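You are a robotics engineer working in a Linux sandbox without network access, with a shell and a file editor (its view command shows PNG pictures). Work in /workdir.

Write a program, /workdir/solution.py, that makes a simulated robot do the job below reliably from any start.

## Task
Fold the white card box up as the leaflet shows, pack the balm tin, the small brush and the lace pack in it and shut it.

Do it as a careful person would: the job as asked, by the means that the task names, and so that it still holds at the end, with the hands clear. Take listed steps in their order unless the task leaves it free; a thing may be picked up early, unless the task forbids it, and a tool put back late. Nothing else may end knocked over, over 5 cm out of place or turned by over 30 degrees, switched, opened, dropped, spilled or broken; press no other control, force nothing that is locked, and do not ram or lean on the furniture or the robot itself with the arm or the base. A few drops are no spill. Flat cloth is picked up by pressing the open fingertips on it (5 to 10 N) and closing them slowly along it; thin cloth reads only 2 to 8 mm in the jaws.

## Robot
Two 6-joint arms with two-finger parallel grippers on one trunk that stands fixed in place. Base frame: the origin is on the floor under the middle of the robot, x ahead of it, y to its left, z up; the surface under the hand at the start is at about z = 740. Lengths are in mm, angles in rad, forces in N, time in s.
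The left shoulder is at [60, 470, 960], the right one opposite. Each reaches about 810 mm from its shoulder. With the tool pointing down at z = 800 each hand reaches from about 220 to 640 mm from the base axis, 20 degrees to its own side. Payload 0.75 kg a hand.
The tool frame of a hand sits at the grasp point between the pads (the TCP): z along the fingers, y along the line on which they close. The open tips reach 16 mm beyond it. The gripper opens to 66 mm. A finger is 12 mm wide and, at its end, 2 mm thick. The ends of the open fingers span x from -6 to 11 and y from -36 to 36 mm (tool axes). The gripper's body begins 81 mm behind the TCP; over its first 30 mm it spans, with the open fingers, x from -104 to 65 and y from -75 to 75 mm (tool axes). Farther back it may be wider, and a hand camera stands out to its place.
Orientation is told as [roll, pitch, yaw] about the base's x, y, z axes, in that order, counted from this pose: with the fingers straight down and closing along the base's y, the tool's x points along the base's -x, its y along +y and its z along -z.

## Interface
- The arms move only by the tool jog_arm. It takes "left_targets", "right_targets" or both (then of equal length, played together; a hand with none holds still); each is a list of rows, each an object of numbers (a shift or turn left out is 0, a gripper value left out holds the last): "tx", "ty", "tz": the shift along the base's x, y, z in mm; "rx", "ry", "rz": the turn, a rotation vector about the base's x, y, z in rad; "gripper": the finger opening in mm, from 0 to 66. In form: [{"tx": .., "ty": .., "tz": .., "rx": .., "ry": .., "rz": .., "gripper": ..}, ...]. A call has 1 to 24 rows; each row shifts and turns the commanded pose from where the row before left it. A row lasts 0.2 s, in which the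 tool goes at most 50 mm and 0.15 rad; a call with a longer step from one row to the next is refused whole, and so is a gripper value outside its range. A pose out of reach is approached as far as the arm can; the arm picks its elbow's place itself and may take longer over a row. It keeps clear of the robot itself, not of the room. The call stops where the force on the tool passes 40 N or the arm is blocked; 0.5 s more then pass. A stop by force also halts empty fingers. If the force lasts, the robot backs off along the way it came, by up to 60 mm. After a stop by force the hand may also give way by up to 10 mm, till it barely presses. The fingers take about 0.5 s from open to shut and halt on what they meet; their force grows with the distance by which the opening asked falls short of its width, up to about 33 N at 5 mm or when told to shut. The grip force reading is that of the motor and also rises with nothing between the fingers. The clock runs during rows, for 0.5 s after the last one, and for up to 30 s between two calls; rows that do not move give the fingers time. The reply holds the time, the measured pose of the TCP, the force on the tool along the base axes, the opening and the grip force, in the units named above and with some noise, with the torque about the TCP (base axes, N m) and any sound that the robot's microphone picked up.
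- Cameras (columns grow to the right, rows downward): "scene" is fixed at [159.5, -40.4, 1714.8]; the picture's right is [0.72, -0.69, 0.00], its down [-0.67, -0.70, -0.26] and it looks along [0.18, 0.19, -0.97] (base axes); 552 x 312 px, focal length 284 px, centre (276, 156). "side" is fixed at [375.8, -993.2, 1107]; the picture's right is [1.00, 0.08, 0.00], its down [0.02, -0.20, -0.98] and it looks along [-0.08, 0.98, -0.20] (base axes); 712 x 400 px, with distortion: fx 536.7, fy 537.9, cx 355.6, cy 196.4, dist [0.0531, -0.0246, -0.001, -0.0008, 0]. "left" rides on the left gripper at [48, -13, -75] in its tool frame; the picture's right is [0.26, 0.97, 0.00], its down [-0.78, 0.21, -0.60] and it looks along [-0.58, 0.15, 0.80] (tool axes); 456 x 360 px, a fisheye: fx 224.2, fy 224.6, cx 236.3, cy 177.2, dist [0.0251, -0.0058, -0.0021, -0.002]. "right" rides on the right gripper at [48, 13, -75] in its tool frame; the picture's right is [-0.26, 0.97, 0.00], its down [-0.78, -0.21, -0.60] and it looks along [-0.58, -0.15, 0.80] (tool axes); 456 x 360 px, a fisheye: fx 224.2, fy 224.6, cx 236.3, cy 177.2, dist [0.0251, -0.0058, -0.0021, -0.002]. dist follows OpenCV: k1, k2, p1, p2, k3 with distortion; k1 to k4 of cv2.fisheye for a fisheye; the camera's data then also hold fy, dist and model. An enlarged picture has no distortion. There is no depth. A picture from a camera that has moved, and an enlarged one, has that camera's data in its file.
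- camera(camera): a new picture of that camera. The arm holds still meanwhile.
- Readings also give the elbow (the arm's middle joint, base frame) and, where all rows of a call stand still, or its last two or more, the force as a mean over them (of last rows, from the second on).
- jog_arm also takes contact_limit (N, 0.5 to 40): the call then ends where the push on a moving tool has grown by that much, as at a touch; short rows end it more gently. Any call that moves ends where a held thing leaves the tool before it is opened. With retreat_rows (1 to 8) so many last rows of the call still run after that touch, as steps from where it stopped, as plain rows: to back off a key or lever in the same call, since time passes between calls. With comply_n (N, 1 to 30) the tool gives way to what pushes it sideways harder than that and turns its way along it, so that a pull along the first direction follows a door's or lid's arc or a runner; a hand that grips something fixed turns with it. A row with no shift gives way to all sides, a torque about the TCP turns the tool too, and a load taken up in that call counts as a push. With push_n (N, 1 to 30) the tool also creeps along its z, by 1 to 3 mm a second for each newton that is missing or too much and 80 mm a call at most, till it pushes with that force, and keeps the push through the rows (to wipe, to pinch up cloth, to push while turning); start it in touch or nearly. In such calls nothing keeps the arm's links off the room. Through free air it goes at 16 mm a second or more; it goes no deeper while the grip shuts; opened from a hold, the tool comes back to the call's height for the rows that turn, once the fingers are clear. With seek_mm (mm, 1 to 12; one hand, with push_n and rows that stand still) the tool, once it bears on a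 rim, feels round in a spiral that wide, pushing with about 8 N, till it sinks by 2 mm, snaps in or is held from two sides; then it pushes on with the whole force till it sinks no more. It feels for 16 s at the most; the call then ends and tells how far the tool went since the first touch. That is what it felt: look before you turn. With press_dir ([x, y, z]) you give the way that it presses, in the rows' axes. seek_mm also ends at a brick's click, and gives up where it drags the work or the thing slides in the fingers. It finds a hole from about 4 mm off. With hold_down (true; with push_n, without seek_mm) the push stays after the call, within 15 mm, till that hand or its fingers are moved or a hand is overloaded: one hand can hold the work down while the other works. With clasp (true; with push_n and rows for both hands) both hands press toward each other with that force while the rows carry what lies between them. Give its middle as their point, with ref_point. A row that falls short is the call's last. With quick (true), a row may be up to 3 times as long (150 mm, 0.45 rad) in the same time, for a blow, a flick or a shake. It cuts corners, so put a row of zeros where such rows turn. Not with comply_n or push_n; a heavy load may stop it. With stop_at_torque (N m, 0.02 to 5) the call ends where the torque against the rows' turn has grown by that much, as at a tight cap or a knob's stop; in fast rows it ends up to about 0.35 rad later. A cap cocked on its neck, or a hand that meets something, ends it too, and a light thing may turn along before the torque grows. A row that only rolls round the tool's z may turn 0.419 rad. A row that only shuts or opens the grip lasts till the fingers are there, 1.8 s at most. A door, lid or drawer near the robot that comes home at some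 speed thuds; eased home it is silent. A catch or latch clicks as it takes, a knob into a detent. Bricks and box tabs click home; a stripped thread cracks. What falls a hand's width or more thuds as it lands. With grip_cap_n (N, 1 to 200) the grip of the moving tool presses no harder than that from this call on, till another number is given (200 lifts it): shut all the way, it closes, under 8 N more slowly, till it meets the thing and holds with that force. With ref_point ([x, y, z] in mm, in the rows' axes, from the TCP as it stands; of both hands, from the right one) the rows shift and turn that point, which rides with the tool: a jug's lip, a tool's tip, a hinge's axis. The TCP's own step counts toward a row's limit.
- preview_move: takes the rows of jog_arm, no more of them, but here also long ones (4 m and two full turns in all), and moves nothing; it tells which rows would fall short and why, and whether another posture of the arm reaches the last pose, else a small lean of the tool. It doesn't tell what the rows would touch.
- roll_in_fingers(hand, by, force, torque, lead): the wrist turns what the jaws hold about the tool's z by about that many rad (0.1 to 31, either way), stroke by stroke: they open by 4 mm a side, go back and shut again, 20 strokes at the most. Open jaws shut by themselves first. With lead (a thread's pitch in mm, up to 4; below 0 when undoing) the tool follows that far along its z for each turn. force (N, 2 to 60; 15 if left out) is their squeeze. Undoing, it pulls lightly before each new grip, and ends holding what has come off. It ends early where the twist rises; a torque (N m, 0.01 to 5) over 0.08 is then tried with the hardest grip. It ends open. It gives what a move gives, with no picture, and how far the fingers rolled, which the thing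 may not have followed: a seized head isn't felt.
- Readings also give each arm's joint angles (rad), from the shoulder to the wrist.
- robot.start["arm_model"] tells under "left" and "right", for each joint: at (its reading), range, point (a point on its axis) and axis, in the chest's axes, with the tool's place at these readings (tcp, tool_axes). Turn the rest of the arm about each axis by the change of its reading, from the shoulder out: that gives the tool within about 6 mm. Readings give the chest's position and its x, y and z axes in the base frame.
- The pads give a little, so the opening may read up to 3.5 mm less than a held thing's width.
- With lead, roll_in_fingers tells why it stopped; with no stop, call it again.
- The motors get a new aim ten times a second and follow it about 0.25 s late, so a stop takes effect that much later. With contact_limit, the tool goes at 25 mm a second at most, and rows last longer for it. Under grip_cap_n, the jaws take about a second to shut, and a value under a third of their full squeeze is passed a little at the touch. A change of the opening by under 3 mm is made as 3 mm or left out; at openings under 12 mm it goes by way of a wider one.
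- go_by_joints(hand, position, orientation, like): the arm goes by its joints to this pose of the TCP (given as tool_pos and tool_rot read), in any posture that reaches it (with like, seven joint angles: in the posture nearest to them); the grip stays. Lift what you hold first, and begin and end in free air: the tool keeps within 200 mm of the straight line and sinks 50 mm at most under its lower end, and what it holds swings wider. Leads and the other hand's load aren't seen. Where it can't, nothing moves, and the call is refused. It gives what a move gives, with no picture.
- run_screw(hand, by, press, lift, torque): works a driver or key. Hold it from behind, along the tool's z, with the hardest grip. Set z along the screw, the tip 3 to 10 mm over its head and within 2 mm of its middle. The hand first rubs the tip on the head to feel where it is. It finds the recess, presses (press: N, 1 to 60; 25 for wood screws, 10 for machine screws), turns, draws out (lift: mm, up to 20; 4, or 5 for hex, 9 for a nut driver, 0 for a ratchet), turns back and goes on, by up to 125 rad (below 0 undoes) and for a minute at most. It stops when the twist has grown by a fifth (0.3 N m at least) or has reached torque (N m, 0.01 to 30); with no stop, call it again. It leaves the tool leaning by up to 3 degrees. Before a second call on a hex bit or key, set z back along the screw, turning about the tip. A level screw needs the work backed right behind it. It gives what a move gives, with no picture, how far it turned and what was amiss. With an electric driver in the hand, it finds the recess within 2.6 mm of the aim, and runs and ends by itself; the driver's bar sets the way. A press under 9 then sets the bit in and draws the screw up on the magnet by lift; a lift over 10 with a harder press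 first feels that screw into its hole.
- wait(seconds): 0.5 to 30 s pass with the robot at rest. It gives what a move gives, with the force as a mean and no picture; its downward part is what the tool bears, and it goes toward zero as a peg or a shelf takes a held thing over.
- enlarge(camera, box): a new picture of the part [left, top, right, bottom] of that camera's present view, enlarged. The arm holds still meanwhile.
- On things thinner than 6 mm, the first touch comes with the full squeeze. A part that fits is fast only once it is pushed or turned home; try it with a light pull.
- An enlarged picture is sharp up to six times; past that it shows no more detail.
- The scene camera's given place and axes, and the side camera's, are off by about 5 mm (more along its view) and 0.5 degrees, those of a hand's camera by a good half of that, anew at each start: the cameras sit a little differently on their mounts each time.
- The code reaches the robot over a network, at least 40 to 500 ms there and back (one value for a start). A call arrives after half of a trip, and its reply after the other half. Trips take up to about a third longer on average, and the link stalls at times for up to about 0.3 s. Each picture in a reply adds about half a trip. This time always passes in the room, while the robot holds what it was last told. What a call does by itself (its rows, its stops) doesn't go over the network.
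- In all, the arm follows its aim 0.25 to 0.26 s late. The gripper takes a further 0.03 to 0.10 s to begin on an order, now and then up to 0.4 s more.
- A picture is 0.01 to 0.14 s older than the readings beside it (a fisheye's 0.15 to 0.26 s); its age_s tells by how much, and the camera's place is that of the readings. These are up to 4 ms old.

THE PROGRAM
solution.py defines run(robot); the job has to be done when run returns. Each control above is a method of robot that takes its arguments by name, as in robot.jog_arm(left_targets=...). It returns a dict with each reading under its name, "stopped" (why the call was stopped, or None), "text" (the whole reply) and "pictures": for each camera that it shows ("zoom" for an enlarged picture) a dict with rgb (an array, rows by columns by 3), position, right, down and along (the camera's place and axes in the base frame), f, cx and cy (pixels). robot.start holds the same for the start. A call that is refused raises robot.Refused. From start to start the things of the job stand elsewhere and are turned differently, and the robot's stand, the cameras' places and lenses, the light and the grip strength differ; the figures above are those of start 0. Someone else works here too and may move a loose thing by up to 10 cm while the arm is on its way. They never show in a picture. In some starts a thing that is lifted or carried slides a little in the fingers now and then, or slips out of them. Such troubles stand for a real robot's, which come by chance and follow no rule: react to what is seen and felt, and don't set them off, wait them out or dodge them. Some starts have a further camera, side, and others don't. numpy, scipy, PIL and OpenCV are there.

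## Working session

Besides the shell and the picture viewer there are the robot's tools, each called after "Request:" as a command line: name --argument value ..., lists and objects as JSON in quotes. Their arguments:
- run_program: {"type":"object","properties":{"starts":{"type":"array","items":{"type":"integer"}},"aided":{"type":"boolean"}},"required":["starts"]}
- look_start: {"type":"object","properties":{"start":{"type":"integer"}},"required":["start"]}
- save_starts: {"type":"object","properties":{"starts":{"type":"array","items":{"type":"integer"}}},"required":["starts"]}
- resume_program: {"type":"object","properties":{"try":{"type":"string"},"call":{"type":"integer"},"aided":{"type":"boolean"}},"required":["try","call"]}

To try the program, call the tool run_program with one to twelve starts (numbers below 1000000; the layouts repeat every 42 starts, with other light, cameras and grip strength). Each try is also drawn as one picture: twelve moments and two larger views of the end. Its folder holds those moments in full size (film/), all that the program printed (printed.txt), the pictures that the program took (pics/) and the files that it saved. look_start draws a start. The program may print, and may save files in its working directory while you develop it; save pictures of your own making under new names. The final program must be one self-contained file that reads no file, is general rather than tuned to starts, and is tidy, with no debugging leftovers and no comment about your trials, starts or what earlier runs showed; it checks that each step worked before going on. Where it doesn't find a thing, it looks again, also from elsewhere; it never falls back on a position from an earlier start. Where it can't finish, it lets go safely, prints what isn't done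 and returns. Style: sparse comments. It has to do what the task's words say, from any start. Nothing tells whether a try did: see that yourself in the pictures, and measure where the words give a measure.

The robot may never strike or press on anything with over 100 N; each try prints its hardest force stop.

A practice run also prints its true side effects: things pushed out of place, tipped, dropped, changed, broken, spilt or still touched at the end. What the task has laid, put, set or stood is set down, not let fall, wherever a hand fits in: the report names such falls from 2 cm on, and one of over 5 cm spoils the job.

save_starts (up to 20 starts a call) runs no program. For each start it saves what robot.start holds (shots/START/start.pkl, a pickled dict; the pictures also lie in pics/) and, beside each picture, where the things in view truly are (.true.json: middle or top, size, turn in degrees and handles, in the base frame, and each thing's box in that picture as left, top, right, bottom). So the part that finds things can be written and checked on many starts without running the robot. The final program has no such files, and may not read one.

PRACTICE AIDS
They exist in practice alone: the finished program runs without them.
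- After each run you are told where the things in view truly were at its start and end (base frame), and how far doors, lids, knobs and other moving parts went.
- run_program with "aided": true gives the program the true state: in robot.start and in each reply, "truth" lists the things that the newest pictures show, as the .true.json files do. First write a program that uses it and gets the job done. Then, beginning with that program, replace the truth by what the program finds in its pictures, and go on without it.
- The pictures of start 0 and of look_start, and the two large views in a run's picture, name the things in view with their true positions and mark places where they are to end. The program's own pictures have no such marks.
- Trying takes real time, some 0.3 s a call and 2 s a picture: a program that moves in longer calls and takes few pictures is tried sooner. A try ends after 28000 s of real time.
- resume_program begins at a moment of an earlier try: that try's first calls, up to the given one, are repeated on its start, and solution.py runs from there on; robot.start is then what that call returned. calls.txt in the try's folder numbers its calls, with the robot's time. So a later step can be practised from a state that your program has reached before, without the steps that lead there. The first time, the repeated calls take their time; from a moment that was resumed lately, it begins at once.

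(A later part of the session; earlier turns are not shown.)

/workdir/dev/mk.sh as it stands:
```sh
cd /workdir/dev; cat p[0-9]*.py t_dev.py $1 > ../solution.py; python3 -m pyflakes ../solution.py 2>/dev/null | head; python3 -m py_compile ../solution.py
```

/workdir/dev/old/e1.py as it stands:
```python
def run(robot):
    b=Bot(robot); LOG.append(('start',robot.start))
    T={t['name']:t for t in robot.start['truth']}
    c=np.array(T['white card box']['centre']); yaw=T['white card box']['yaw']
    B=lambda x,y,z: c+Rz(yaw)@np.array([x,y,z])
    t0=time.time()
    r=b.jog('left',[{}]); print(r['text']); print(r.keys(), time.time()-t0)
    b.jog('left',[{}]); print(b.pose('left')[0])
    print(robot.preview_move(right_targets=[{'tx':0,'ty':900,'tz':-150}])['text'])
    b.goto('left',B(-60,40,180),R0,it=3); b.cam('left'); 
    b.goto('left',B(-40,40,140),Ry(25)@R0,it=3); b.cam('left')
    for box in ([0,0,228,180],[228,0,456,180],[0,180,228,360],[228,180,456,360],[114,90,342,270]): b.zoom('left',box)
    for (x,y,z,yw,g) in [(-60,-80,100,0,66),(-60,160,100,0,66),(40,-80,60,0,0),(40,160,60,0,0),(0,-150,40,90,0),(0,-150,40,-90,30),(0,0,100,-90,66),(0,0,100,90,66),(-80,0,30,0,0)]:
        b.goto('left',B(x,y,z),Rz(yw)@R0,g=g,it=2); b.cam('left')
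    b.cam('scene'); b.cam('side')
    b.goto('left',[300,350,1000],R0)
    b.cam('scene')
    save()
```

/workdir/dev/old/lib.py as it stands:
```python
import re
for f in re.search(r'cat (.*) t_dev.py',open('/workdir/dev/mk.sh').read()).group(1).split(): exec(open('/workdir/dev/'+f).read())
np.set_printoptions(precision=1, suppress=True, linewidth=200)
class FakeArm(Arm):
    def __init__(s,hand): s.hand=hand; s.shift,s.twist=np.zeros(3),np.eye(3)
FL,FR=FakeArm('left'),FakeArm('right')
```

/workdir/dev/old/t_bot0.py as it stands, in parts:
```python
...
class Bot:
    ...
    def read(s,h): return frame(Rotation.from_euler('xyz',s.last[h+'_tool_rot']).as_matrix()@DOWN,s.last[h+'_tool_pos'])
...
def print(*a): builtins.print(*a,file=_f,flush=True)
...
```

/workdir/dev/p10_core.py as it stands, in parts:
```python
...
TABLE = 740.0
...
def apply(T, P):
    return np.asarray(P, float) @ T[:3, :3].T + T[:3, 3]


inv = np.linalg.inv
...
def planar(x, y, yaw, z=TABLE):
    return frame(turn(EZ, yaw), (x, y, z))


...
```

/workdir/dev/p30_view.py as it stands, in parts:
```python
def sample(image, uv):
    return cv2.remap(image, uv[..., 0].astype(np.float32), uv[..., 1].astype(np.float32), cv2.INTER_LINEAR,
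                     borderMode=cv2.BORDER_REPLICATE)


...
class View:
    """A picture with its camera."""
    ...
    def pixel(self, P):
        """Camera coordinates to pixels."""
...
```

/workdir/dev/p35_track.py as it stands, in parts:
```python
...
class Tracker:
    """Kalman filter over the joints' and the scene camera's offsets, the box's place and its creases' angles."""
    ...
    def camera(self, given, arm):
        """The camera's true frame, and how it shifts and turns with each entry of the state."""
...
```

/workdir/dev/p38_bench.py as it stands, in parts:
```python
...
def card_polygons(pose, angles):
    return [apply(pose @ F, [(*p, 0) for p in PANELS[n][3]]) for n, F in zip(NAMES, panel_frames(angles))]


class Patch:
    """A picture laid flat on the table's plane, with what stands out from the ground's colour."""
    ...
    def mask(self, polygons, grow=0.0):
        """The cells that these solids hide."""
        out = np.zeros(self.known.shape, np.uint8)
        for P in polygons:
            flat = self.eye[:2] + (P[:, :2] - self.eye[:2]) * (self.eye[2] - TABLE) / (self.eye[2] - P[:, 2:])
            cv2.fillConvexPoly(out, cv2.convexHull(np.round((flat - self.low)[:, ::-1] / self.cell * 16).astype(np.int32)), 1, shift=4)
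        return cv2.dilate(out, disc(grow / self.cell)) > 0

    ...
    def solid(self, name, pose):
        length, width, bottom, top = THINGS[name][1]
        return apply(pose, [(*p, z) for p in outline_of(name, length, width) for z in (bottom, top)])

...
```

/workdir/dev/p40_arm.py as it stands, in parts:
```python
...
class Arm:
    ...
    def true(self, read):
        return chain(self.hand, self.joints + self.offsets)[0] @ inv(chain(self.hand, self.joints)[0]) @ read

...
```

```bash
cd /workdir/dev; cat p40_arm.py p45_body.py p60_cell.py t_dev.py e1.py
```

```text
def stance(K, at, lean=0.0, pitch=0.0, side=0.0):
    """Fingertip frame, closing along K's x and leaning toward it; the point side mm along the jaws is put at at."""
    R = turn(EY, lean) @ turn(EX, pitch) @ turn(EZ, -90) @ DOWN
    return K @ frame(R, vec(*at) - side * R[:, 1])


def flipped(T, flip=True):
    return T @ frame(turn(EZ, 180)) if flip else T


class Arm:
    """One arm. Its poses are frames midway between the fingertips, with the joints' offsets taken out."""

    def __init__(self, robot, hand, offsets):
        self.robot, self.hand, self.offsets = robot, hand, offsets
        self.note(robot.start)
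        self.lens = self.mount = None

    def note(self, reply):
        def get(key):
            return np.array(reply[f"{self.hand}_{key}"], float)
        self.read = frame(Rotation.from_euler("xyz", get("tool_rot")).as_matrix() @ DOWN, get("tool_pos"))
        self.joints = get("joint angles")[[0, 1, 3, 4, 5, 6]]
        self.force, self.torque = get("ft_force"), get("wrist_torque")
        self.width, self.squeeze = float(get("width")), float(get("grasp_force"))
        self.heard = reply["text"].partition("heard")[2].split("\n")[0]

    def true(self, read):
        return chain(self.hand, self.joints + self.offsets)[0] @ inv(chain(self.hand, self.joints)[0]) @ read

    @property
    def pose(self):
        return self.true(self.read) @ TIP

    def solve(self, T):
        return joints_for(self.hand, T @ inv(TIP))

    def raw(self, T, near):
        """What the readings tell when the fingertips are at T, and the joints' true angles there."""
        q = nearest_wrist(self.solve(T), near)
        return chain(self.hand, q - self.offsets)[0] @ inv(chain(self.hand, q)[0]) @ T @ inv(TIP), q

    def picture(self):
        return View(self.robot.camera(camera=self.hand)["pictures"][self.hand])

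    def send(self, rows, **options):
        for i in range(0, len(rows), 24):
            reply = self.robot.jog_arm(**{self.hand + "_targets": rows[i:i + 24]}, **options)
            self.note(reply)
            if reply["stopped"]:
                return False
        return True

    def play(self, poses, grips=None, start=None, step=38.0, swing=7.0, **options):
        """Through these poses in one go, counted from start (else from where the hand is)."""
        A, rows = self.pose if start is None else start, []
        P, q = self.raw(A, self.joints)
        for i, B in enumerate(poses):
            far, angle = gap(A, B)
            count = int(max(far / step, angle / swing)) + 1
            for k in range(count):
                Q, q = self.raw(between(A, B, (k + 1) / count), q)
                move = np.r_[Q[:3, 3] - P[:3, 3], log_rot(Q[:3, :3] @ P[:3, :3].T)]
                parts = int(max(np.linalg.norm(move[:3]) / 49, np.linalg.norm(move[3:]) / 0.148)) + 1
                row = dict(zip(("tx", "ty", "tz", "rx", "ry", "rz"), map(float, move / parts)))
                if grips is not None and grips[i] is not None:
                    row["gripper"] = float(np.clip(grips[i], 0, 66))
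                rows, P = rows + [row] * parts, Q
            A = B
        return self.send(rows, **options)

    def go(self, T, grip=None, within=1.5, tries=4, **options):
        """To a pose in free air, correcting till it is there."""
        for _ in range(tries):
            if not self.play([T], [grip], **options):
                return False
            far, angle = gap(self.pose, T)
            if far < within and angle < within / 2:
                break
        return gap(self.pose, T)[0] < max(8, within)

    def nudge(self, by, grip=None, **options):
        return self.play([frame(p=by) @ self.pose], [grip], **options)

    def grip(self, width, cap=200):
        return self.send([{"gripper": float(width)}], grip_cap_n=cap)

    def tipped(self, T, span=575.0):
        """T, leant toward the shoulder about its fingertips as far as the reach asks for."""
        axis = unit(np.cross(T[:3, 3] - SHOULDER[self.hand], EZ))
        for angle in range(0, 50, 2):
            leant = about(turn(axis, angle), T[:3, 3]) @ T
            if np.linalg.norm(apply(leant, -216 * EZ) - SHOULDER[self.hand]) < span:
                break
        return leant

    def strain(self, poses):
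        """How awkward a run of poses is for the joints: 0 if easy, over 10 if it can't be done."""
        q = np.array([self.solve(T) for T in poses])
        q[:, 3::2] = np.unwrap(q[:, 3::2], axis=0)
        room = min((q - JOINT_LOW).min(), (JOINT_HIGH - q).min())
        span = max(np.linalg.norm(apply(T, -216 * EZ) - SHOULDER[self.hand]) for T in poses)
        worst = max(0, (0.35 - room) / 0.3, (0.45 - q[:, 4].min()) / 0.4, (span - 565) / 37)
        return 10 * worst ** 2

    def travel(self, T, grip=None, height=TABLE + 130):
        """Up, across by the joints' way, and down to T."""
        height = max(height, T[2, 3])
        poses = [raised(self.pose, max(0, height - self.pose[2, 3]))]
        top = raised(T, height - T[2, 3])
        start, end = nearest_wrist(self.solve(poses[0]), self.joints), self.solve(top)
        count = int(abs(end - start).max() / 0.35) + 1
        for k in range(1, count):
            R = chain(self.hand, start + (end - start) * k / count)[0][:3, :3]
            poses.append(frame(R, between(poses[0], top, k / count)[:3, 3]))
        return self.play(poses + [top], [None] + [grip] * len(poses)) and self.go(T, grip, 4)

    def press(self, force, most=50.0):
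        """Down in small steps till the reading has that force."""
        while self.force[2] < force and most > 0:
            step = float(np.clip((force - self.force[2]) / 2.5, 1.0, 5.0))
            most -= step
            if not self.send([{"tz": -step}]):
                return False
        return self.force[2] >= force

    def slide(self, T, force):
        """Along the table to T, keeping up the press."""
        for _ in range(int(gap(self.pose, T)[0] / 25 + gap(self.pose, T)[1] / 8) + 4):
            far, angle = gap(self.pose, T)
            if far < 3 and angle < 1.5:
                break
            B = between(self.pose, T, 1 / max(1, far / 25, angle / 8))
            B[2, 3] = self.pose[2, 3] + np.clip((self.force[2] - force) / 4, -2, 3)
            if not self.play([B], step=9, swing=3):
                return False
        return True


def block(x, y, h, step=14.0):
    axes = [np.linspace(a, b, int(np.ceil((b - a) / step)) + 1) for a, b in (x, y, (-h[1], -h[0]))]
    P = np.stack(np.meshgrid(*axes), -1).reshape(-1, 3)
    return P[((P == P.min(0)) | (P == P.max(0))).any(1)]


BODY = np.vstack([block((-30, 30), (-75, 75), (97, 121)), block((-112, -30), (-24, 24), (106, 158)),
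                  block((30, 68), (-36, 36), (76, 120)), block((-36, 36), (-36, 36), (121, 250), 20)])


def gripper(opening):
    """Points on the gripper's surface, in the fingertip frame."""
    h = np.arange(0, 97, 8.0)
    wide, thick = np.interp(h, (0, 62), (6, 30)), np.interp(h, (0, 62), (2, 26))
    fingers = [np.stack([a * wide, b * (opening / 2 + c * thick), -h], 1)
               for a in (-1, 0, 1) for b in (-1, 1) for c in (0, 1)]
    return np.vstack(fingers + [BODY])


def clearance(P, Q):
    return cKDTree(P).query(Q)[0].min()


class Cell:
    """The two arms and what they know of the bench."""

    def __init__(self, robot):
        self.robot, self.box = robot, Tracker()
        self.left, self.right = self.arms = [Arm(robot, hand, self.box.x[PART[hand]]) for hand in SHOULDER]

    def park(self, *arms):
        for arm in arms:
            T = frame(DOWN, (330, -470 * HANDED[arm.hand], TABLE + 300))
            if gap(arm.pose, T)[0] > 40:
                arm.travel(min((T, flipped(T)), key=lambda T: abs(arm.solve(T)[5] - arm.joints[5])), 66)

    def scene(self, middle, across):
        """An enlarged scene picture of so many mm round a point."""
        whole = View(self.robot.start["pictures"]["scene"])
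        half = min(across / np.linalg.norm(whole.pose[:3, 3] - middle) * whole.focal[0], whole.h) / 2 * vec(whole.w / whole.h, 1)
        corner = (whole.project(middle) - half).clip(0, vec(whole.w, whole.h) - 2 * half)
        return View(self.robot.enlarge(camera="scene", box=[int(v) for v in (*corner, *corner + 2 * half)])["pictures"]["zoom"])

    def fit_mount(self, arm):
        view = arm.picture()
        arm.lens = inv(arm.read) @ view.pose if arm.lens is None else arm.lens
        arm.mount = find_mount(view, arm.lens, arm.width) if arm.mount is None else arm.mount
        return view

    def calibrate(self, arm):
        """Looks at the blank from several postures, which shows the offsets of the arm's joints."""
        if arm is self.left:
            views = ((0, 70, 180, 0, 0, 0), (30, -10, 120, 35, 25, 0), (-20, 130, 130, -30, -20, 15), (0, 120, 130, 110, 0, -20),
                     (0, 0, 120, 170, -20, 0))
        else:
            views = ((0, -190, 170, 180, 0, 15), (-40, -170, 130, 140, 20, 15), (40, -170, 130, 215, -15, 15))
        for x, y, z, heading, lean, pitch in views:
            at = apply(self.box.pose, (x, y, z))
            if arm is self.right:
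                at[1] = min(at[1], 60)
            arm.travel(arm.tipped(stance(planar(*at[:2], heading, at[2]), (0, 0, 0), lean, pitch)), 66)
            view = self.fit_mount(arm)
            if arm.mount is not None:
                self.box.update(view, arm)


import pickle, builtins, atexit, os, glob, traceback
np.set_printoptions(precision=1, suppress=True, linewidth=200)
LOG=[]; TRUE={'ang':{n:0.0 for n in HINGES},'things':{},'pose':np.eye(4),'tb':(0,0,0,0,0)}; DEV={'base':0}
_f=open('out.txt','w')
def say(*a): builtins.print(*a,file=_f,flush=True)
def save(): pickle.dump(LOG,open('log.pkl','wb'))
atexit.register(save)
SHORT={'white card box '+k:v for k,v in {'back wall':'back','lid':'lid','lid flap':'flap','front wall':'front','wall top':'top','inner wall':'inner','left side':'sideL','right side':'sideR','left front ear':'fearL','right front ear':'fearR','left back ear':'bearL','right back ear':'bearR','left lid wing':'wingL','right lid wing':'wingR'}.items()}
def now(): return f'#{len(LOG)-1}'
class Spy:
    def __init__(s,robot):
        s.r=robot; s.start=robot.start; s.Refused=robot.Refused; DEV.update(spy=s); s.take('start',{},robot.start)
    def take(s,name,k,rep):
        for t in rep.get('truth') or []:
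            TRUE['things'][t['name']]=t
            if t['name'] in SHORT: TRUE['ang'][SHORT[t['name']]]=t['now']
            if t['name']=='white card box': TRUE['pose']=frame(turn(EZ,t['yaw']),[*t['centre'][:2],741.5]); TRUE['tb']=(*t['centre'],t['yaw'],t['tilt'])
        LOG.append((name,dict({x:y for x,y in rep.items() if x!='text'},kw=k,pictures=rep.get('pictures',{}),true=dict(pose=TRUE.get('pose'),ang=dict(TRUE['ang']),tb=TRUE.get('tb')))))
        if rep.get('text') and 'heard' in rep['text']: say(now(),'TEXT',[l[:80] for l in rep['text'].split('\n') if 'heard' in l])
        if rep.get('stopped'): say(now(),'STOP',rep['stopped'][:70])
        return rep
    def __getattr__(s,name): return lambda **k: s.take(name,k,getattr(s.r,name)(**k))
def which(robot):
    for f in glob.glob('/workdir/shots/*/start.pkl'):
        st=pickle.load(open(f,'rb'))
        if np.allclose(st['left_tool_pos'],robot.start['left_tool_pos'],atol=0.6) and np.allclose(st['right_tool_pos'],robot.start['right_tool_pos'],atol=0.6): return int(f.split('/')[-2])
def watch(P,half=55):
    c='side' if 'side' in DEV['spy'].start['pictures'] and DEV.get('cam')!='scene' else 'scene'
    v=View(DEV['spy'].start['pictures'][c]); u=v.project(np.array(P)); a=v.w/v.h; half*=0.6 if c=='scene' else 1
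    x=np.clip(u[0]-half*a,0,v.w-2*half*a); y=np.clip(u[1]-half,0,v.h-2*half)
    return DEV['spy'].enlarge(camera=c,box=[int(t) for t in (x,y,x+2*half*a,y+2*half)])
def changes():
    A=TRUE['ang']; last=DEV.setdefault('last',{}); ch={k:v for k,v in A.items() if abs(v-last.get(k,0))>1.5}; last.update(ch)
    return ' '.join(f'{k}={v:.0f}' for k,v in ch.items())+' | '+' '.join('%.0f'%x for x in TRUE['tb'])
def trace(tag,arm,K=None):
    pic=tag.split()[0] in DEV.get('show',())
    if not pic and tag.split()[0] not in DEV.get('tell',()): return
    if pic: watch(arm.pose[:3,3],DEV.get('half',55))
    T=inv(DEV['job'].box.pose if K is None else K)@arm.pose
    say(now(),tag,T[:3,3],'w%.1f g%.0f Fz%.0f'%(arm.width,arm.squeeze,arm.force[2]),'| '+changes() if pic else '')
_update=Tracker.update
def _logged(s,view,arm,*a,**k):
    before=s.x.copy(),s.cov.copy(); loose=[n for n in HINGES if s.doubt(n)>6]; ok=_update(s,view,arm,*a,**k); E=inv(TRUE['pose'])@s.pose
    LOG[-1][1]['fit']=(before,s.x.copy(),None if arm is None else (arm.hand,arm.joints,arm.lens,arm.mount))
    T=TRUE['ang']; aided=bool(TRUE['things'])
    bad=[f"{n} {s.angles[n]:.0f}"+(f"/{T[n]:.0f}" if aided else '')+(f"?{s.doubt(n):.0f}" if s.doubt(n)>4 else '') for n in HINGES if (n in loose and s.doubt(n)<6) or (aided and abs(s.angles[n]-T[n])>max(4,2*s.doubt(n)))]
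    say(now(),'look',arm.hand[0] if arm else 's','ok' if ok else 'BAD',f'{s.matched.sum()}/{s.visible.sum()}','%.0f %.0f %.0f'%tuple(s.x[PART['pose']]),'err %.0f %.0f %.1f'%(*E[:2,3],yaw_of(E)) if aided else '',*bad)
    return ok
Tracker.update=_logged
def _state(s): return {k:v for k,v in s.__dict__.items() if k!='robot'}
Arm.__getstate__=Cell.__getstate__=_state
def mark(tag):
    n=DEV['base']+len(LOG)-1; say('MARK',tag,'call',n,'|',*[f'{k}={v:.0f}' for k,v in TRUE['ang'].items() if abs(v)>2])
    pickle.dump(dict(job=DEV['job'],call=n,true=TRUE,start=DEV['spy'].start),open(f'mark_{tag}.pkl','wb'))
def fresh(robot,cls):
    DEV['job']=job=cls(Spy(robot)); return job
def resume(robot,path):
    class U(pickle.Unpickler):
        def find_class(s,m,n): return globals()[n] if n in globals() and not m.startswith('numpy') else super().find_class(m,n)
    d=U(open(glob.glob('/workdir/runs/'+path)[0],'rb')).load(); job=DEV['job']=d['job']; DEV['base']=d['call']; TRUE.update(d['true'])
    job.robot=Spy(robot); job.robot.start=d['start']
    for a in job.arms: a.robot=job.robot; a.offsets=job.box.x[PART[a.hand]]
    return job
def run(robot):
    c=fresh(robot,Cell)
    for a in c.arms: c.fit_mount(a)
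    say('mounts',[a.mount is not None for a in c.arms])
    c.park(*c.arms)
    v=View(c.robot.camera(camera='scene')['pictures']['scene']); c.box.moved(70,22,planar(420,250,0)); c.box.update(v,None)
    c.box.update(c.scene(apply(c.box.pose,(0,55,0)),520),None)
    c.scene(vec(450,-40,TABLE),480)
    for a in c.arms:
        c.calibrate(a); say(np.degrees(a.offsets),np.degrees(np.sqrt(np.diag(c.box.cov)[PART[a.hand]])).round(2).tolist())
        for n in ('balm tin','small brush','lace pack'):
            t=TRUE['things'][n]; p=np.array(t['centre'])
            if (p[1]>20)!=(a is c.left): continue
            T=min([a.tipped(flipped(stance(planar(*p[:2],t['yaw']+90),(0,0,85)),f)) for f in (0,1)],key=lambda T:a.strain([T]))
            a.travel(T,66); v=a.picture(); LOG[-1][1]['item']=(n,t,c.box.camera(v.pose,a)[0])
        c.park(a)
    mark('cal'); save()
```

```bash
cd /workdir/dev/old; ls -la; cat p70_fold.py p72_front.py p74_lid.py
```

```text
total 328
drwxr-xr-x 2 agent agent  4096 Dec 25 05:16 .
drwxr-xr-x 3 agent agent  4096 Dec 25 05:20 ..
-rw-r--r-- 1 agent agent  1875 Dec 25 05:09 base0.py
-rw-r--r-- 1 agent agent   891 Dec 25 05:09 d1.py
-rw-r--r-- 1 agent agent  2825 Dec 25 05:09 d10.py
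-rw-r--r-- 1 agent agent   399 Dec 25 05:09 d11.py
-rw-r--r-- 1 agent agent   992 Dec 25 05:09 d2.py
-rw-r--r-- 1 agent agent   482 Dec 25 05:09 d3.py
-rw-r--r-- 1 agent agent   636 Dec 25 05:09 d4.py
-rw-r--r-- 1 agent agent   763 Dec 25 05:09 d5.py
-rw-r--r-- 1 agent agent   805 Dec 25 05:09 d6.py
-rw-r--r-- 1 agent agent  1499 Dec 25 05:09 d7.py
-rw-r--r-- 1 agent agent  3340 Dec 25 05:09 d8.py
-rw-r--r-- 1 agent agent  3382 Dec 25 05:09 d9.py
-rw-r--r-- 1 agent agent   393 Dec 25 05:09 d_col.py
-rw-r--r-- 1 agent agent  1269 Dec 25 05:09 d_grip.py
-rw-r--r-- 1 agent agent  1399 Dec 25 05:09 d_lay.py
-rw-r--r-- 1 agent agent   717 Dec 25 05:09 d_sys.py
-rw-r--r-- 1 agent agent  1058 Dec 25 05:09 e1.py
-rw-r--r-- 1 agent agent   823 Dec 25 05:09 e10.py
-rw-r--r-- 1 agent agent  1303 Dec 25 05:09 e11.py
-rw-r--r-- 1 agent agent   230 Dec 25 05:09 e12.py
-rw-r--r-- 1 agent agent   125 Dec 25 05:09 e13.py
-rw-r--r-- 1 agent agent   740 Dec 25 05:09 e14.py
-rw-r--r-- 1 agent agent   697 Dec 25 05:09 e15.py
-rw-r--r-- 1 agent agent   283 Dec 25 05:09 e16.py
-rw-r--r-- 1 agent agent   327 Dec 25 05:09 e17.py
-rw-r--r-- 1 agent agent   345 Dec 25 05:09 e18.py
-rw-r--r-- 1 agent agent   313 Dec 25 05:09 e19.py
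-rw-r--r-- 1 agent agent   718 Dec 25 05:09 e2.py
-rw-r--r-- 1 agent agent  1231 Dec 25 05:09 e20.py
-rw-r--r-- 1 agent agent   583 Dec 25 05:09 e21.py
-rw-r--r-- 1 agent agent   509 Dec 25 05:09 e22.py
-rw-r--r-- 1 agent agent   571 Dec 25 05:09 e23.py
-rw-r--r-- 1 agent agent   179 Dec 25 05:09 e24.py
-rw-r--r-- 1 agent agent   527 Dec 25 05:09 e25.py
-rw-r--r-- 1 agent agent   368 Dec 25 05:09 e26.py
-rw-r--r-- 1 agent agent  1119 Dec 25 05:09 e27.py
-rw-r--r-- 1 agent agent   559 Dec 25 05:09 e28.py
-rw-r--r-- 1 agent agent   716 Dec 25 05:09 e29.py
-rw-r--r-- 1 agent agent  1064 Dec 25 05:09 e3.py
-rw-r--r-- 1 agent agent   966 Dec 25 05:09 e30.py
-rw-r--r-- 1 agent agent   995 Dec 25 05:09 e31.py
-rw-r--r-- 1 agent agent   550 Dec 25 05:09 e32.py
-rw-r--r-- 1 agent agent   817 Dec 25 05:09 e33.py
-rw-r--r-- 1 agent agent  2776 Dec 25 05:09 e34.py
-rw-r--r-- 1 agent agent  2116 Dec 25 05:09 e35.py
-rw-r--r-- 1 agent agent   610 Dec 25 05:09 e36.py
-rw-r--r-- 1 agent agent   746 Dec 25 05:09 e4.py
-rw-r--r-- 1 agent agent  1068 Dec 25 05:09 e5.py
-rw-r--r-- 1 agent agent  1886 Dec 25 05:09 e6.py
-rw-r--r-- 1 agent agent  1635 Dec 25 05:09 e7.py
-rw-r--r-- 1 agent agent  1605 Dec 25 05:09 e8.py
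-rw-r--r-- 1 agent agent   468 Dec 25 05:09 e9.py
-rw-r--r-- 1 agent agent    32 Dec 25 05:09 last.sh
-rw-r--r-- 1 agent agent   339 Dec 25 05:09 lib.py
-rw-r--r-- 1 agent agent   167 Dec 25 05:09 mk.sh
-rw-r--r-- 1 agent agent   109 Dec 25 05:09 mk0.sh
-rw-r--r-- 1 agent agent   725 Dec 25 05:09 mont.py
-rw-r--r-- 1 agent agent   801 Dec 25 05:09 p10_core.py
-rw-r--r-- 1 agent agent  2022 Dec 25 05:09 p15_kin.py
-rw-r--r-- 1 agent agent  4415 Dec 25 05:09 p20_blank.py
-rw-r--r-- 1 agent agent  2167 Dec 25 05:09 p30_view.py
-rw-r--r-- 1 agent agent  6246 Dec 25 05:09 p40_arm.py
-rw-r--r-- 1 agent agent   899 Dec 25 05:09 p45_body.py
-rw-r--r-- 1 agent agent  6543 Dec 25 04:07 p70_fold.py
-rw-r--r-- 1 agent agent  3125 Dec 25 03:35 p72_front.py
-rw-r--r-- 1 agent agent  4764 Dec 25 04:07 p74_lid.py
-rw-r--r-- 1 agent agent   878 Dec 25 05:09 pl.py
-rw-r--r-- 1 agent agent   674 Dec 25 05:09 plot.py
-rw-r--r-- 1 agent agent  1043 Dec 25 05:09 rect.py
-rw-r--r-- 1 agent agent   534 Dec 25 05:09 show.py
-rw-r--r-- 1 agent agent 10658 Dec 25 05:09 t_bot0.py
-rw-r--r-- 1 agent agent  3993 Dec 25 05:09 t_dev.py
-rw-r--r-- 1 agent agent  4334 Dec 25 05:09 t_fit0.py
# name: where along the crease the fingers work, heading toward the parent, width of the panel
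CREASES = {"sideL": ((-91.5, 0), 0, 49.5), "sideR": ((91.5, 0), 180, 49.5), "inner": ((0, -123.5), 90, 51.5),
           "front": ((0, -71.5), 90, 53.0), "flap": ((0, 253.6), -90, 40.4),
           "wingL": ((-87.2, 200), 0, 41.3), "wingR": ((87.2, 200), 180, 41.3)}


def on_panel(reach, angle):
    return vec(-reach * np.cos(np.radians(angle)), 0, reach * np.sin(np.radians(angle)))


class Folder:
    def __init__(self, arm, box):
        self.arm, self.box = arm, box

    def crease_frame(self, name):
        at, heading, _ = CREASES[name]
        return self.box.pose @ frame(turn(EZ, heading), (*at, 0))

    def angle(self, name):
        return self.box.angles[name] + (self.box.angles["top"] if name == "inner" else 0)

    def plan_hand(self, name, lean):
        """Which way round the hand works at a crease, and the pitch that keeps the wrist from lying straight."""
        K, best = self.crease_frame(name), (np.inf, False, 0)
        for flip in (False, True):
            view = (inv(self.box.pose) @ flipped(stance(K, (0, 0, 0)), flip))
            away = view[:2, 0] @ unit(vec(0, 60) - view[:2, 3])
            for pitch in (0, -0.5, 0.5):
                poses = [flipped(stance(K, (0, 0, 10), a, a * pitch), flip) for a in np.linspace(0, lean, 5)]
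                best = min(best, (self.arm.strain(poses) + 0.5 * away + abs(pitch), flip, pitch))
        return best[1:]

    def hover(self, name, flip):
        for _ in range(2):
            T = flipped(stance(self.crease_frame(name), (-18, 0, 85)), flip)
            far, angle = gap(self.arm.pose, T)
            if far > 90 or angle > 60:
                self.arm.travel(T, 66)
            else:
                self.arm.go(T, 66, 5, 2)
            self.box.look(self.arm, name)
            if gap(self.arm.pose, flipped(stance(self.crease_frame(name), (-18, 0, 85)), flip))[0] < 25:
                break

    def pinch(self, name, flip, pitch, goal, most=38.0):
        """One tip pins the parent while the hand tilts and the other finger carries the panel up and over."""
        arm, K, width, angle = self.arm, self.crease_frame(name), CREASES[name][2], self.angle(name)
        pin = min(38.0, 62.0 + on_panel(width, angle)[0], 21 + 3 * angle)
        flat = angle < 9
        lean = -3.6 if flat else 2.0

        def hand(z, a, opening):
            return flipped(stance(K, (pin, 0, z), a, max(a, 0) * pitch, opening / 2), flip)

        def opening_at(a, panel):
            across = np.radians(panel - a)
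            reach = width if panel - a < 90 else pin * np.sin(np.radians(a)) / np.sin(across)
            return pin * np.cos(np.radians(a)) + reach * np.cos(across) + 1
        arm.play([hand(on_panel(width, angle)[2] + 30, lean, 66)])
        arm.go(hand(7, lean, 66), within=1.2)
        arm.press(13 if flat else 17)
        trace("pressed", arm, name)
        planned = 66.0
        if flat:
            arm.grip(0, 10)
            planned = arm.width
            for to in (1, 7, 14, 22, 30, most):
                if arm.width < on_panel(-width, lean)[0] - 6:
                    break
                ease = np.clip((arm.force[2] - 21) / 4, -2.5, 1)
                arm.play([hand(ease, to, planned)], start=hand(0, lean, planned), swing=3.6)
                lean, planned = to, arm.width
                trace("lifted", arm, name)
        for _ in range(0 if flat else 20):
            opening, ease = arm.width, np.clip((arm.force[2] - 18) / 4, -2, 2)
            touching = arm.squeeze > 5 or opening < opening_at(lean, max(angle, lean) + 6) - 4
            sliding = opening < opening_at(lean, 55 + lean)
            to = min(most, lean + 7) if touching else lean
            asked = max(opening - 6, opening_at(most, goal))
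            expected = opening - 2 if arm.squeeze > 5 and not sliding else asked
            arm.play([hand(ease, to, expected)], [asked], start=hand(0, lean, planned), swing=3.6,
                     grip_cap_n=18 if sliding else 9)
            done = lean == most and arm.width > opening - 1.5
            lean, planned = to, expected
            trace("tilted", arm, name)
            if done:
                break
        trace("peak", arm, name)
        openings = list(np.arange(arm.width, 66, 5.0)) + [66]
        arm.play([hand(4 + min(k, 4), lean * (1 - 0.7 * k / len(openings)), w) for k, w in enumerate(openings)], openings,
                 start=hand(0, lean, planned))
        arm.play([hand(65, 0, 66)])

    def ear(self, name, goal=160.0):
        """Takes an ear between the jaws from above and rolls it round its crease."""
        arm, box = self.arm, self.box
        s, back = (1 if name[-1] == "R" else -1), (1 if name[0] == "b" else -1)

        def hand(angle, lift=0.0):
            K = box.pose @ frame(turn(EZ, s * back * angle), (s * 91.5, back * 68.2, 0))
            return flipped(stance(K, (0, back * 35, 25 + lift)), flip)
        first, costs = box.angles[name], []
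        for flip in (False, True):
            costs.append(arm.strain([hand(a) for a in np.linspace(first, goal, 7)]))
        flip = bool(np.argmin(costs))
        say(name, costs)
        arm.travel(frame(hand(first)[:3, :3], apply(box.pose, (s * 50, 90, 100))), 50)
        arm.go(hand(first, 50), within=3)
        arm.go(hand(first), within=3)
        arm.grip(0, 30)
        trace("gripped", arm, name)
        for a, b in zip(*[np.linspace(first, goal, 5)[k:] for k in (0, 1)]):
            arm.play([hand(x) for x in np.linspace(a, b, 7)[1:]])
            trace("rolled", arm, name)
        arm.play([hand(x) for x in np.linspace(goal, 88, 11)[1:]])
        arm.play([hand(88), hand(88), hand(88, 60)], [22, 22, 22])
        arm.play([frame(arm.pose[:3, :3], apply(box.pose, (s * 50, 90, 100)))])


def hold(arm, T, grip=0, force=18):
    arm.travel(frame(p=60 * EZ) @ T, grip, TABLE + 110)
    arm.go(frame(p=9 * EZ) @ T, within=4, tries=2)
    return arm.press(force)


def drag(arm, box, goal, far=8, angle=5):
    for _ in range(4):
        off = gap(box.pose, goal)
        if off[0] < far and off[1] < angle:
            break
        T = min((flipped(stance(box.pose, (0, 0, 1.5)), f) for f in (False, True)), key=lambda T: gap(arm.pose, T)[1])
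        hold(arm, T, 66, 16)
        more = about(turn(EZ, np.clip(0.5 * (yaw_of(goal) - yaw_of(box.pose)), -3, 3)), goal[:3, 3])
        arm.slide(more @ goal @ inv(box.pose) @ arm.pose, 15)
        arm.nudge(70 * EZ)
        box.look(arm, "drag")


def on_front(front, over, along):
    """A point on the inner wall's outer face, in the front crease's frame."""
    return (on_panel(49, front) + on_panel(6.9, front + over / 2) + on_panel(along, front + over)
            + on_panel(HALF, front + over - 90))


class Front:
    def __init__(self, arm, helper, box):
        self.arm, self.helper, self.box = arm, helper, box
        self.flip = True

    def hand(self, at, lean, opening=0.0):
        K = self.box.pose @ frame(turn(EZ, 90), (-56, -71.5, 0))
        return flipped(stance(K, at, lean, 0, opening / 2), self.flip)

    def pin_floor(self):
        hold(self.helper, flipped(stance(self.box.pose, (-20, 25, HALF), 0, -28)), 50, 20)

    def follow(self, steps):
        """Steps of (place of the inner tip, lean, opening)."""
        self.arm.play([self.hand(*step) for step in steps], [step[2] for step in steps], grip_cap_n=30)

    def roll(self):
        arm, hand, A = self.arm, self.hand, self.box.angles
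        first, bent = A["front"], A["top"] + A["inner"]
        depth = min(21.0, on_front(first, bent, 47.6)[2] - 3)

        def raising(a):
            over = bent + (max(bent, 50) - bent) * (a - first) / (88 - first)
            at = on_front(a, over, 47.6) + on_panel(-depth, max(90, a + over)) + 6 * np.cos(np.radians(a)) * EX
            return at, -22, np.interp(a, (first + 10, 88), (0, 58)) if depth > 18 else 0
        at = raising(first)[0]
        arm.go(hand(at - 22 * EX + 8 * EZ, -22), 0, within=3)
        arm.go(hand(at - 11 * EX + 2 * EZ, -22), within=2, tries=2)
        arm.play([hand(at + 3 * EZ, -22)], step=5)
        trace("under", arm, "front")
        last = 88 if depth > 18 else 55
        for a, b in zip(*[np.linspace(first, last, 6)[k:] for k in (0, 1)]):
            self.follow([raising(x) for x in np.linspace(a, b, 4)[1:]])
            trace("raised", arm, "front")
        if depth <= 18:
            arm.play([hand(raising(x)[0] - 10 * EX, -22) for x in (40, 25)] + [hand((-125, 0, 70), -15)])
            return
        return True

    def tip(self):
        """The inner fingertip in the front crease's frame."""
        K = self.box.pose @ frame(turn(EZ, 90), (-56, -71.5, 0))
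        return apply(inv(K) @ self.arm.pose, EY * self.arm.width / 2 * (-1 if self.flip else 1))

    def roll_over(self):
        arm = self.arm
        for over in range(62, 165, 10):
            at = on_front(88, over, np.interp(over, (60, 90), (28, 33)))
            lean = np.interp(over, (120, 160), (-22, 0))
            opening = np.interp(over, (95, 120), (58, (at[0] + 3) / np.cos(np.radians(lean))))
            for _ in range(4):
                self.follow([(at, lean, opening)])
                trace("over %d" % over, arm, "front")
                if self.tip()[2] < at[2] + 4 or arm.force[2] > 28:
                    break
            if over == 122:
                self.helper.nudge(30 * EZ)
                self.helper.nudge(40 * EZ + 80 * self.box.pose[:3, 1])
        self.follow([((8.5, 0, 18), 0, 10)])
        trace("shut", arm, "front")
        arm.grip(0, 12)
        trace("squeezed", arm, "front")


def on_lid(back, lid, along, flap=None):
    """A point on the outer face of the lid (or, with its angle given, the flap), in the back crease's frame."""
    if flap is None:
        return on_panel(49.1, back) + on_panel(along, back + lid) + on_panel(HALF, back + lid - 90)
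    return on_lid(back, lid, 133) + on_panel(along, back + lid + flap) + on_panel(HALF, back + lid + flap - 90) \
        - on_panel(HALF, back + lid - 90)


class Lid:
    def __init__(self, arm, helper, box):
        self.arm, self.helper, self.box = arm, helper, box
        self.flip = {}

    def hand(self, arm, at, lean, opening=0.0):
        """At is where the fingertip nearest to the box's front goes; lean is toward the front."""
        K = self.box.pose @ frame(turn(EZ, -90), (0, 71.5, 0))
        if arm not in self.flip:
            self.flip[arm] = min((False, True), key=lambda f: arm.strain([flipped(stance(K, at, lean), f)]))
        return flipped(stance(K, at, lean, 0, opening / 2), self.flip[arm])

    def clamp(self):
        T = flipped(stance(self.box.pose @ frame(turn(EZ, 90), (-30, -68, 0)), (0, 0, 22)))
        self.helper.travel(frame(p=60 * EZ) @ T, 40)
        self.box.look(self.helper)
        T = flipped(stance(self.box.pose @ frame(turn(EZ, 90), (-30, -68, 0)), (0, 0, 22)))
        self.helper.go(frame(p=40 * EZ) @ T, within=3)
        self.helper.go(T, within=3)
        self.helper.grip(0, 25)

    def lift(self):
        arm, flap = self.arm, self.box.angles["flap"]

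        def raising(a):
            over = flap + min(8, a)
            at = on_lid(a, a, 40.4, over) + on_panel(-18, max(70, 2 * a + over)) + 6 * np.cos(np.radians(2 * a)) * EX
            return self.hand(arm, at, np.interp(a, (10, 55), (-40, -20)))
        first = (self.box.angles["back"] + self.box.angles["lid"]) / 2
        out = self.box.pose[:3, 1]
        arm.travel(frame(p=35 * out + 60 * EZ) @ raising(first), 0)
        arm.go(frame(p=22 * out + 3 * EZ) @ raising(first), within=3)
        arm.play([raising(first)], step=8)
        trace("under", arm)
        for a, b in zip(*[np.linspace(first, 55, 6)[k:] for k in (0, 1)]):
            arm.play([raising(x) for x in np.linspace(a, b, 5)[1:]])
            trace("raised", arm)
        arm.play([raising(x) for x in np.linspace(55, 20, 8)[1:]] + [frame(p=40 * out + 30 * EZ) @ raising(20)])

    def stand(self):
        arm, first, lid = self.arm, self.box.angles["back"], self.box.angles["lid"]

        def pushing(a):
            return self.hand(arm, on_panel(42, a) + on_panel(6, a - 90), np.interp(a + lid, (55, 85), (-50, -30)))
        out = self.box.pose[:3, 1]
        arm.go(frame(p=110 * out + 90 * EZ) @ pushing(first), within=8)
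        arm.go(frame(p=25 * out + 10 * EZ) @ pushing(first), within=3)
        for a, b in zip(*[np.linspace(first, 88, 4)[k:] for k in (0, 1)]):
            arm.play([pushing(x) for x in np.linspace(a, b, 5)[1:]])
            trace("stood", arm)
        arm.play([pushing(x) for x in np.linspace(88, 45, 6)[1:]] + [frame(p=50 * out + 50 * EZ) @ pushing(45)])

    def shut(self):
        arm, helper, A = self.arm, self.helper, self.box.angles
        out = self.box.pose[:3, 1]

        def stop(x, z):
            return self.hand(helper, (x, 0, z), 50)
        helper.travel(stop(175, 70), 0)
        self.box.look(helper)
        helper.go(stop(160, 38), within=3)
        helper.go(stop(146, 36), within=2)

        def pushing(back, lid):
            return self.hand(arm, on_lid(back, lid, 50), np.interp(back + lid, (80, 130), (-45, -35)), 62)
        path = [(np.interp(k, (0, 6), (A["back"], 90)), np.interp(k, (0, 6, 9), (A["lid"], 42, 66))) for k in range(10)]
        arm.travel(frame(p=60 * out + 60 * EZ) @ pushing(*path[0]), 62)
        arm.go(frame(p=15 * out) @ pushing(*path[0]), within=3)
        for k in range(10):
            arm.play([pushing(*path[k])], step=8)
            trace("pushed", arm)
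        mark("down")
        self.box.sync()
        flap = self.box.angles["flap"]
        helper.play([stop(165, 45), stop(175, 110)])
        helper.go(stop(*on_lid(90, 66, 26, flap - 20)[::2]), within=3)
        for a in np.linspace(flap, 106, 5):
            helper.play([stop(*on_lid(90, 66, 26, a)[::2])], step=5)
            trace("tucked", helper)
        for lid in (70, 74, 77):
            helper.play([stop(*on_lid(90, lid, 26, 104)[::2])], step=5)
            arm.play([pushing(90, lid)], step=5)
            trace("entered", helper)
        helper.play([stop(160, 65), stop(160, 110)])
        trace("let go", helper)
        helper.go(stop(115, 85), within=4)
        arm.nudge(25 * out + 50 * EZ)
        trace("left off", helper)
        helper.press(15)
        trace("pressed down", helper)
        helper.nudge(60 * EZ)
```

```bash
cd /workdir/dev/old; cat e31.py; echo ------; cat e33.py; echo -----; cat ../lib.py ../show.py ../mont.py ../t_draw.py
```

```text
def st(): A=TRUE['ang']; say('   ',*['%s %.1f'%(k,A[k]) for k in ('front','top','inner','sideL','sideR','fearL','fearR')])
def run(robot):
    r,L,R,box=begin(robot,2,1028)
    DEV['mute']=['raised']; DEV['half']=45
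    L.nudge(60*EZ); box.look(L)
    F=Front(R,L,box); F.pin_floor()
    R.travel(F.hand((-113,0,60),-15),0); box.look(R,'R'); mark('pinned')
    for k in range(3):
        if F.roll(): break
        box.look(R,'R')
    mark('raised')
    F.roll_over(); st(); box.sync()
    def hand(at): return box.pose@frame(turn(EY,10)@turn(EX,-20)@turn(EZ,90)@DOWN,at)
    say(clearance(apply(R.pose,gripper(9)),apply(hand((80,-66,54)),gripper(0))))
    L.go(hand((85,60,110)),0,4); L.go(hand((82,-40,85)),0,4); trace('near',L)
    L.go(hand((79,-66,63)),0,2); trace('above',L); mark('above')
    for f in (8,14,20,26,32):
        L.press(f,20); trace('press',L); st()
    L.nudge(vec(10,30,30))
    R.grip(30); trace('let go',R,'front'); st()
    R.grip(50); R.nudge(70*EZ); box.look(R,'R')
------
def run(robot):
    r,L,R,box=begin(robot,2,1583)
    DEV['mute']=['pressed','tilted']
    box.look(L,'L'); P=frame(turn(EZ,-3),(360,95,741.5))
    drag(L,box,frame(turn(EZ,-3),(385,105,741.5)),15,6)
    F=Folder(L,box)
    for name,goal,want in (('wingR',165,87),):
        flip,pitch=F.plan_hand(name,36); say(flip,pitch)
        for k in range(9):
            F.hover(name,flip)
            if F.angle(name)>want: break
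            F.pinch(name,flip,pitch,goal)
        mark(name)
    drag(L,box,P,12,6); mark('placed')
    DEV['half']=75
    D=Lid(L,R,box); L.travel(flipped(stance(box.pose,(0,250,130)),True),0)
    D.clamp(); trace('clamped',R); mark('clamped')
    D.lift(); box.look(L,'lifted')
    D.stand(); box.look(L,'stood')
    R.grip(40); R.nudge(60*EZ); mark('stood')
    D.shut(); box.look(R,'shut')
-----
import glob,pickle,sys,time
for f in sorted(glob.glob('/workdir/dev/p[0-9]*.py')): exec(open(f).read())
exec(open('/workdir/dev/t_draw.py').read())
from mont import mont
np.set_printoptions(precision=1, suppress=True, linewidth=200)
class FakeArm(Arm):
    def __init__(s,hand,offsets=np.zeros(6)): s.hand=hand; s.offsets=offsets
    def note(s,r): Arm.note(s,{**r,'text':''})
FL,FR=FakeArm('left'),FakeArm('right')
import sys,pickle,cv2,numpy as np,glob
from mont import mont
run=sorted(glob.glob('/workdir/runs/*'))[-1] if sys.argv[1]=='.' else glob.glob('/workdir/runs/'+sys.argv[1]+'*')[0]
L=pickle.load(open(run+'/log.pkl','rb')); ims=[]
for i in sys.argv[4:]:
    for p in L[int(i)][1]['pictures'].values():
        im=np.ascontiguousarray(p['rgb'][:,:,::-1]); im=np.clip(im*(200/np.percentile(im,97)),0,255).astype(np.uint8); cv2.putText(im,'#'+i,(3,22),0,0.8,(0,255,255),2); ims.append(im)
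mont(ims,int(sys.argv[2]),scale=float(sys.argv[3]))
import sys,cv2,numpy as np,glob
def mont(ims,cols,out='/tmp/m.png',scale=1.0):
    h=max(i.shape[0] for i in ims); w=max(i.shape[1] for i in ims)
    P=[np.pad(i,((0,h-i.shape[0]),(0,w-i.shape[1]),(0,0))) for i in ims]
    while len(P)%cols: P.append(np.zeros_like(P[0]))
    M=np.vstack([np.hstack(P[r:r+cols]) for r in range(0,len(P),cols)])
    if scale!=1: M=cv2.resize(M,None,fx=scale,fy=scale,interpolation=cv2.INTER_AREA if scale<1 else cv2.INTER_CUBIC)
    cv2.imwrite(out,M)
if __name__=='__main__':
    cols=int(sys.argv[1]); sc=float(sys.argv[2]); ims=[]
    for f in sys.argv[3:]:
        i=cv2.imread(f); cv2.putText(i,f.split('/')[-1][:-4],(3,14),0,0.5,(0,255,255),1); ims.append(i)
    mont(ims,cols,scale=sc)
def overlay(tr,view,arm,white=False):
    im=view.rgb[:,:,::-1]; im=np.clip(im*(220/np.percentile(im,98)),0,255).astype(np.uint8)
    if white:
        w=whiteness(view); im=np.repeat((np.nan_to_num(w)*200).astype(np.uint8)[...,None],3,2); im[np.isnan(w)]=(90,0,0)
    im=np.ascontiguousarray(im); cam,_=tr.camera(view.pose,arm); C=inv(cam)@tr.pose
    P=card_borders(panel_frames(tr.angles),inv(C)[:3,3],view.focal[0])[0]
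    for u in view.pixel(apply(C,P)):
        if view.inside(u): im[int(round(u[1])),int(round(u[0]))]=(0,0,255); im[int(round(u[1])),int(round(u[0]))+1]=(0,0,255)
    return im
```

View /workdir/start0/pics/000_scene.png

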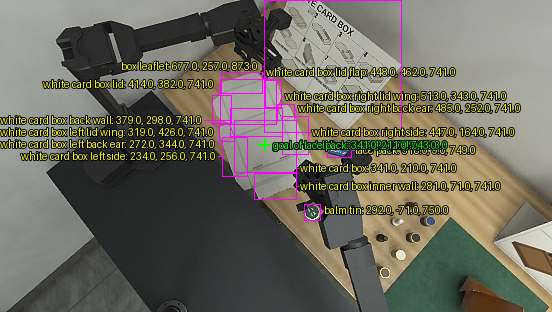

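View /workdir/start0/pics/000_side.png

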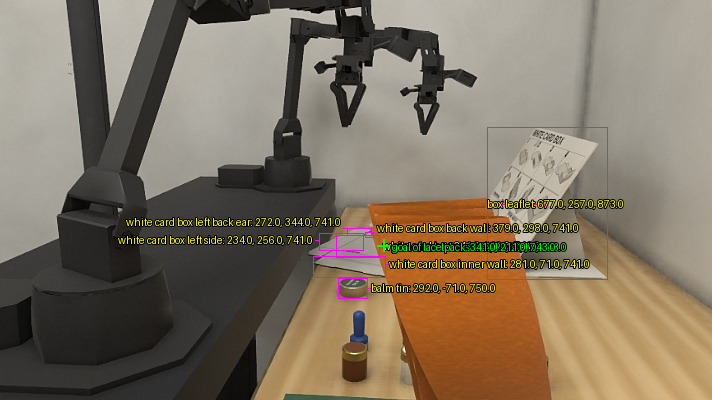

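```bash
cd /workdir/dev; cat > d7.py <<'E'
exec(open('lib.py').read()); import json
def truth(s):
    T={}
    for f in glob.glob(f'/workdir/shots/{s}/pics/*.true.json'):
        for t in json.load(open(f))['things']: T[t['name']]=t
    return T
np.set_printoptions(precision=2)
for s in (0,2,3,6,7,9,12,15,16,17,18,19):
    L=pickle.load(open(f'/workdir/runs/046_start{s}/log.pkl','rb')); T=truth(s); tr=Tracker(); tr.x[:]=[r for n,r in L if 'fit' in r][-1]['fit'][1]; tr.x[35:]=0
    v=View([r for n,r in L if n=='camera' and 'scene' in r['pictures']][0]['pictures']['scene']); cam=tr.camera(v.pose,None)[0]
    p=Patch(v,cam,(100,-560),(900,840),3.0); card=p.mask(card_polygons(tr.pose,tr.angles),6)
    col=sample(v.colour,v.pixel(apply(inv(cam),np.dstack([p.xy,np.full(p.xy.shape[:2],TABLE)]))))
    l=np.log(col+6); ch=np.dstack([l[...,2]-l[...,0],l[...,1]-(l[...,0]+l[...,2])/2,l.mean(-1)])
    g=np.median(ch[p.mask(card_polygons(tr.pose,tr.angles),40)&~card],0); o=[g[:2],np.median(ch[card],0)-g]
    for n in THINGS:
        t=T[n]; o.append(np.median(ch[p.mask([p.solid(n,planar(*t['centre'][:2],t['yaw']))])],0)-g)
    print(s,*o)
E
python3 d7.py
```

```text
0 [-0.46  0.09] [ 0.43 -0.06  0.31] [ 0.98 -0.09 -0.19] [-0.14 -0.01 -0.74] [ 0.44  0.03 -0.14]
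2 [-0.48  0.08] [ 0.43 -0.05  0.32] [ 0.95 -0.09 -0.11] [-0.01 -0.03 -0.54] [ 0.41  0.05 -0.23]
3 [-0.53  0.07] [ 0.42 -0.05  0.32] [ 0.93 -0.09 -0.17] [-0.22  0.02 -0.84] [ 0.31  0.04 -0.29]
6 [-0.48  0.1 ] [ 0.42 -0.05  0.33] [ 0.88 -0.09 -0.04] [-0.19  0.02 -0.75] [ 0.4   0.03 -0.12]
7 [-0.48  0.06] [ 0.41 -0.05  0.31] [ 0.67 -0.09  0.28] [ 0.03 -0.04 -0.62] [ 0.45 -0.04  0.45]
9 [-0.47  0.08] [ 0.46 -0.06  0.34] [ 1.05 -0.08 -0.14] [-0.17  0.01 -0.94] [ 0.46  0.07 -0.26]
12 [-0.5   0.07] [ 0.42 -0.05  0.32] [ 0.67 -0.09  0.33] [ 0.01 -0.03 -0.5 ] [ 0.43 -0.01  0.15]
15 [-0.52  0.07] [ 0.42 -0.05  0.3 ] [ 0.85 -0.09  0.  ] [-0.   -0.03 -0.63] [ 0.46 -0.04  0.35]
16 [-0.58  0.07] [ 0.45 -0.06  0.32] [ 1.07 -0.08 -0.19] [-0.02 -0.02 -0.58] [ 0.41  0.09 -0.34]
17 [-0.4   0.09] [ 0.35 -0.05  0.29] [ 0.77 -0.08 -0.07] [-0.09 -0.01 -0.59] [ 0.37 -0.02  0.21]
18 [-0.45  0.05] [ 0.41 -0.06  0.31] [ 0.79 -0.1   0.09] [-0.12 -0.01 -0.77] [ 0.43 -0.   -0.03]
19 [-0.43  0.04] [ 0.32 -0.03  0.36] [ 0.79 -0.08  0.05] [-0.2   0.01 -0.64] [ 0.34 -0.    0.23]
```

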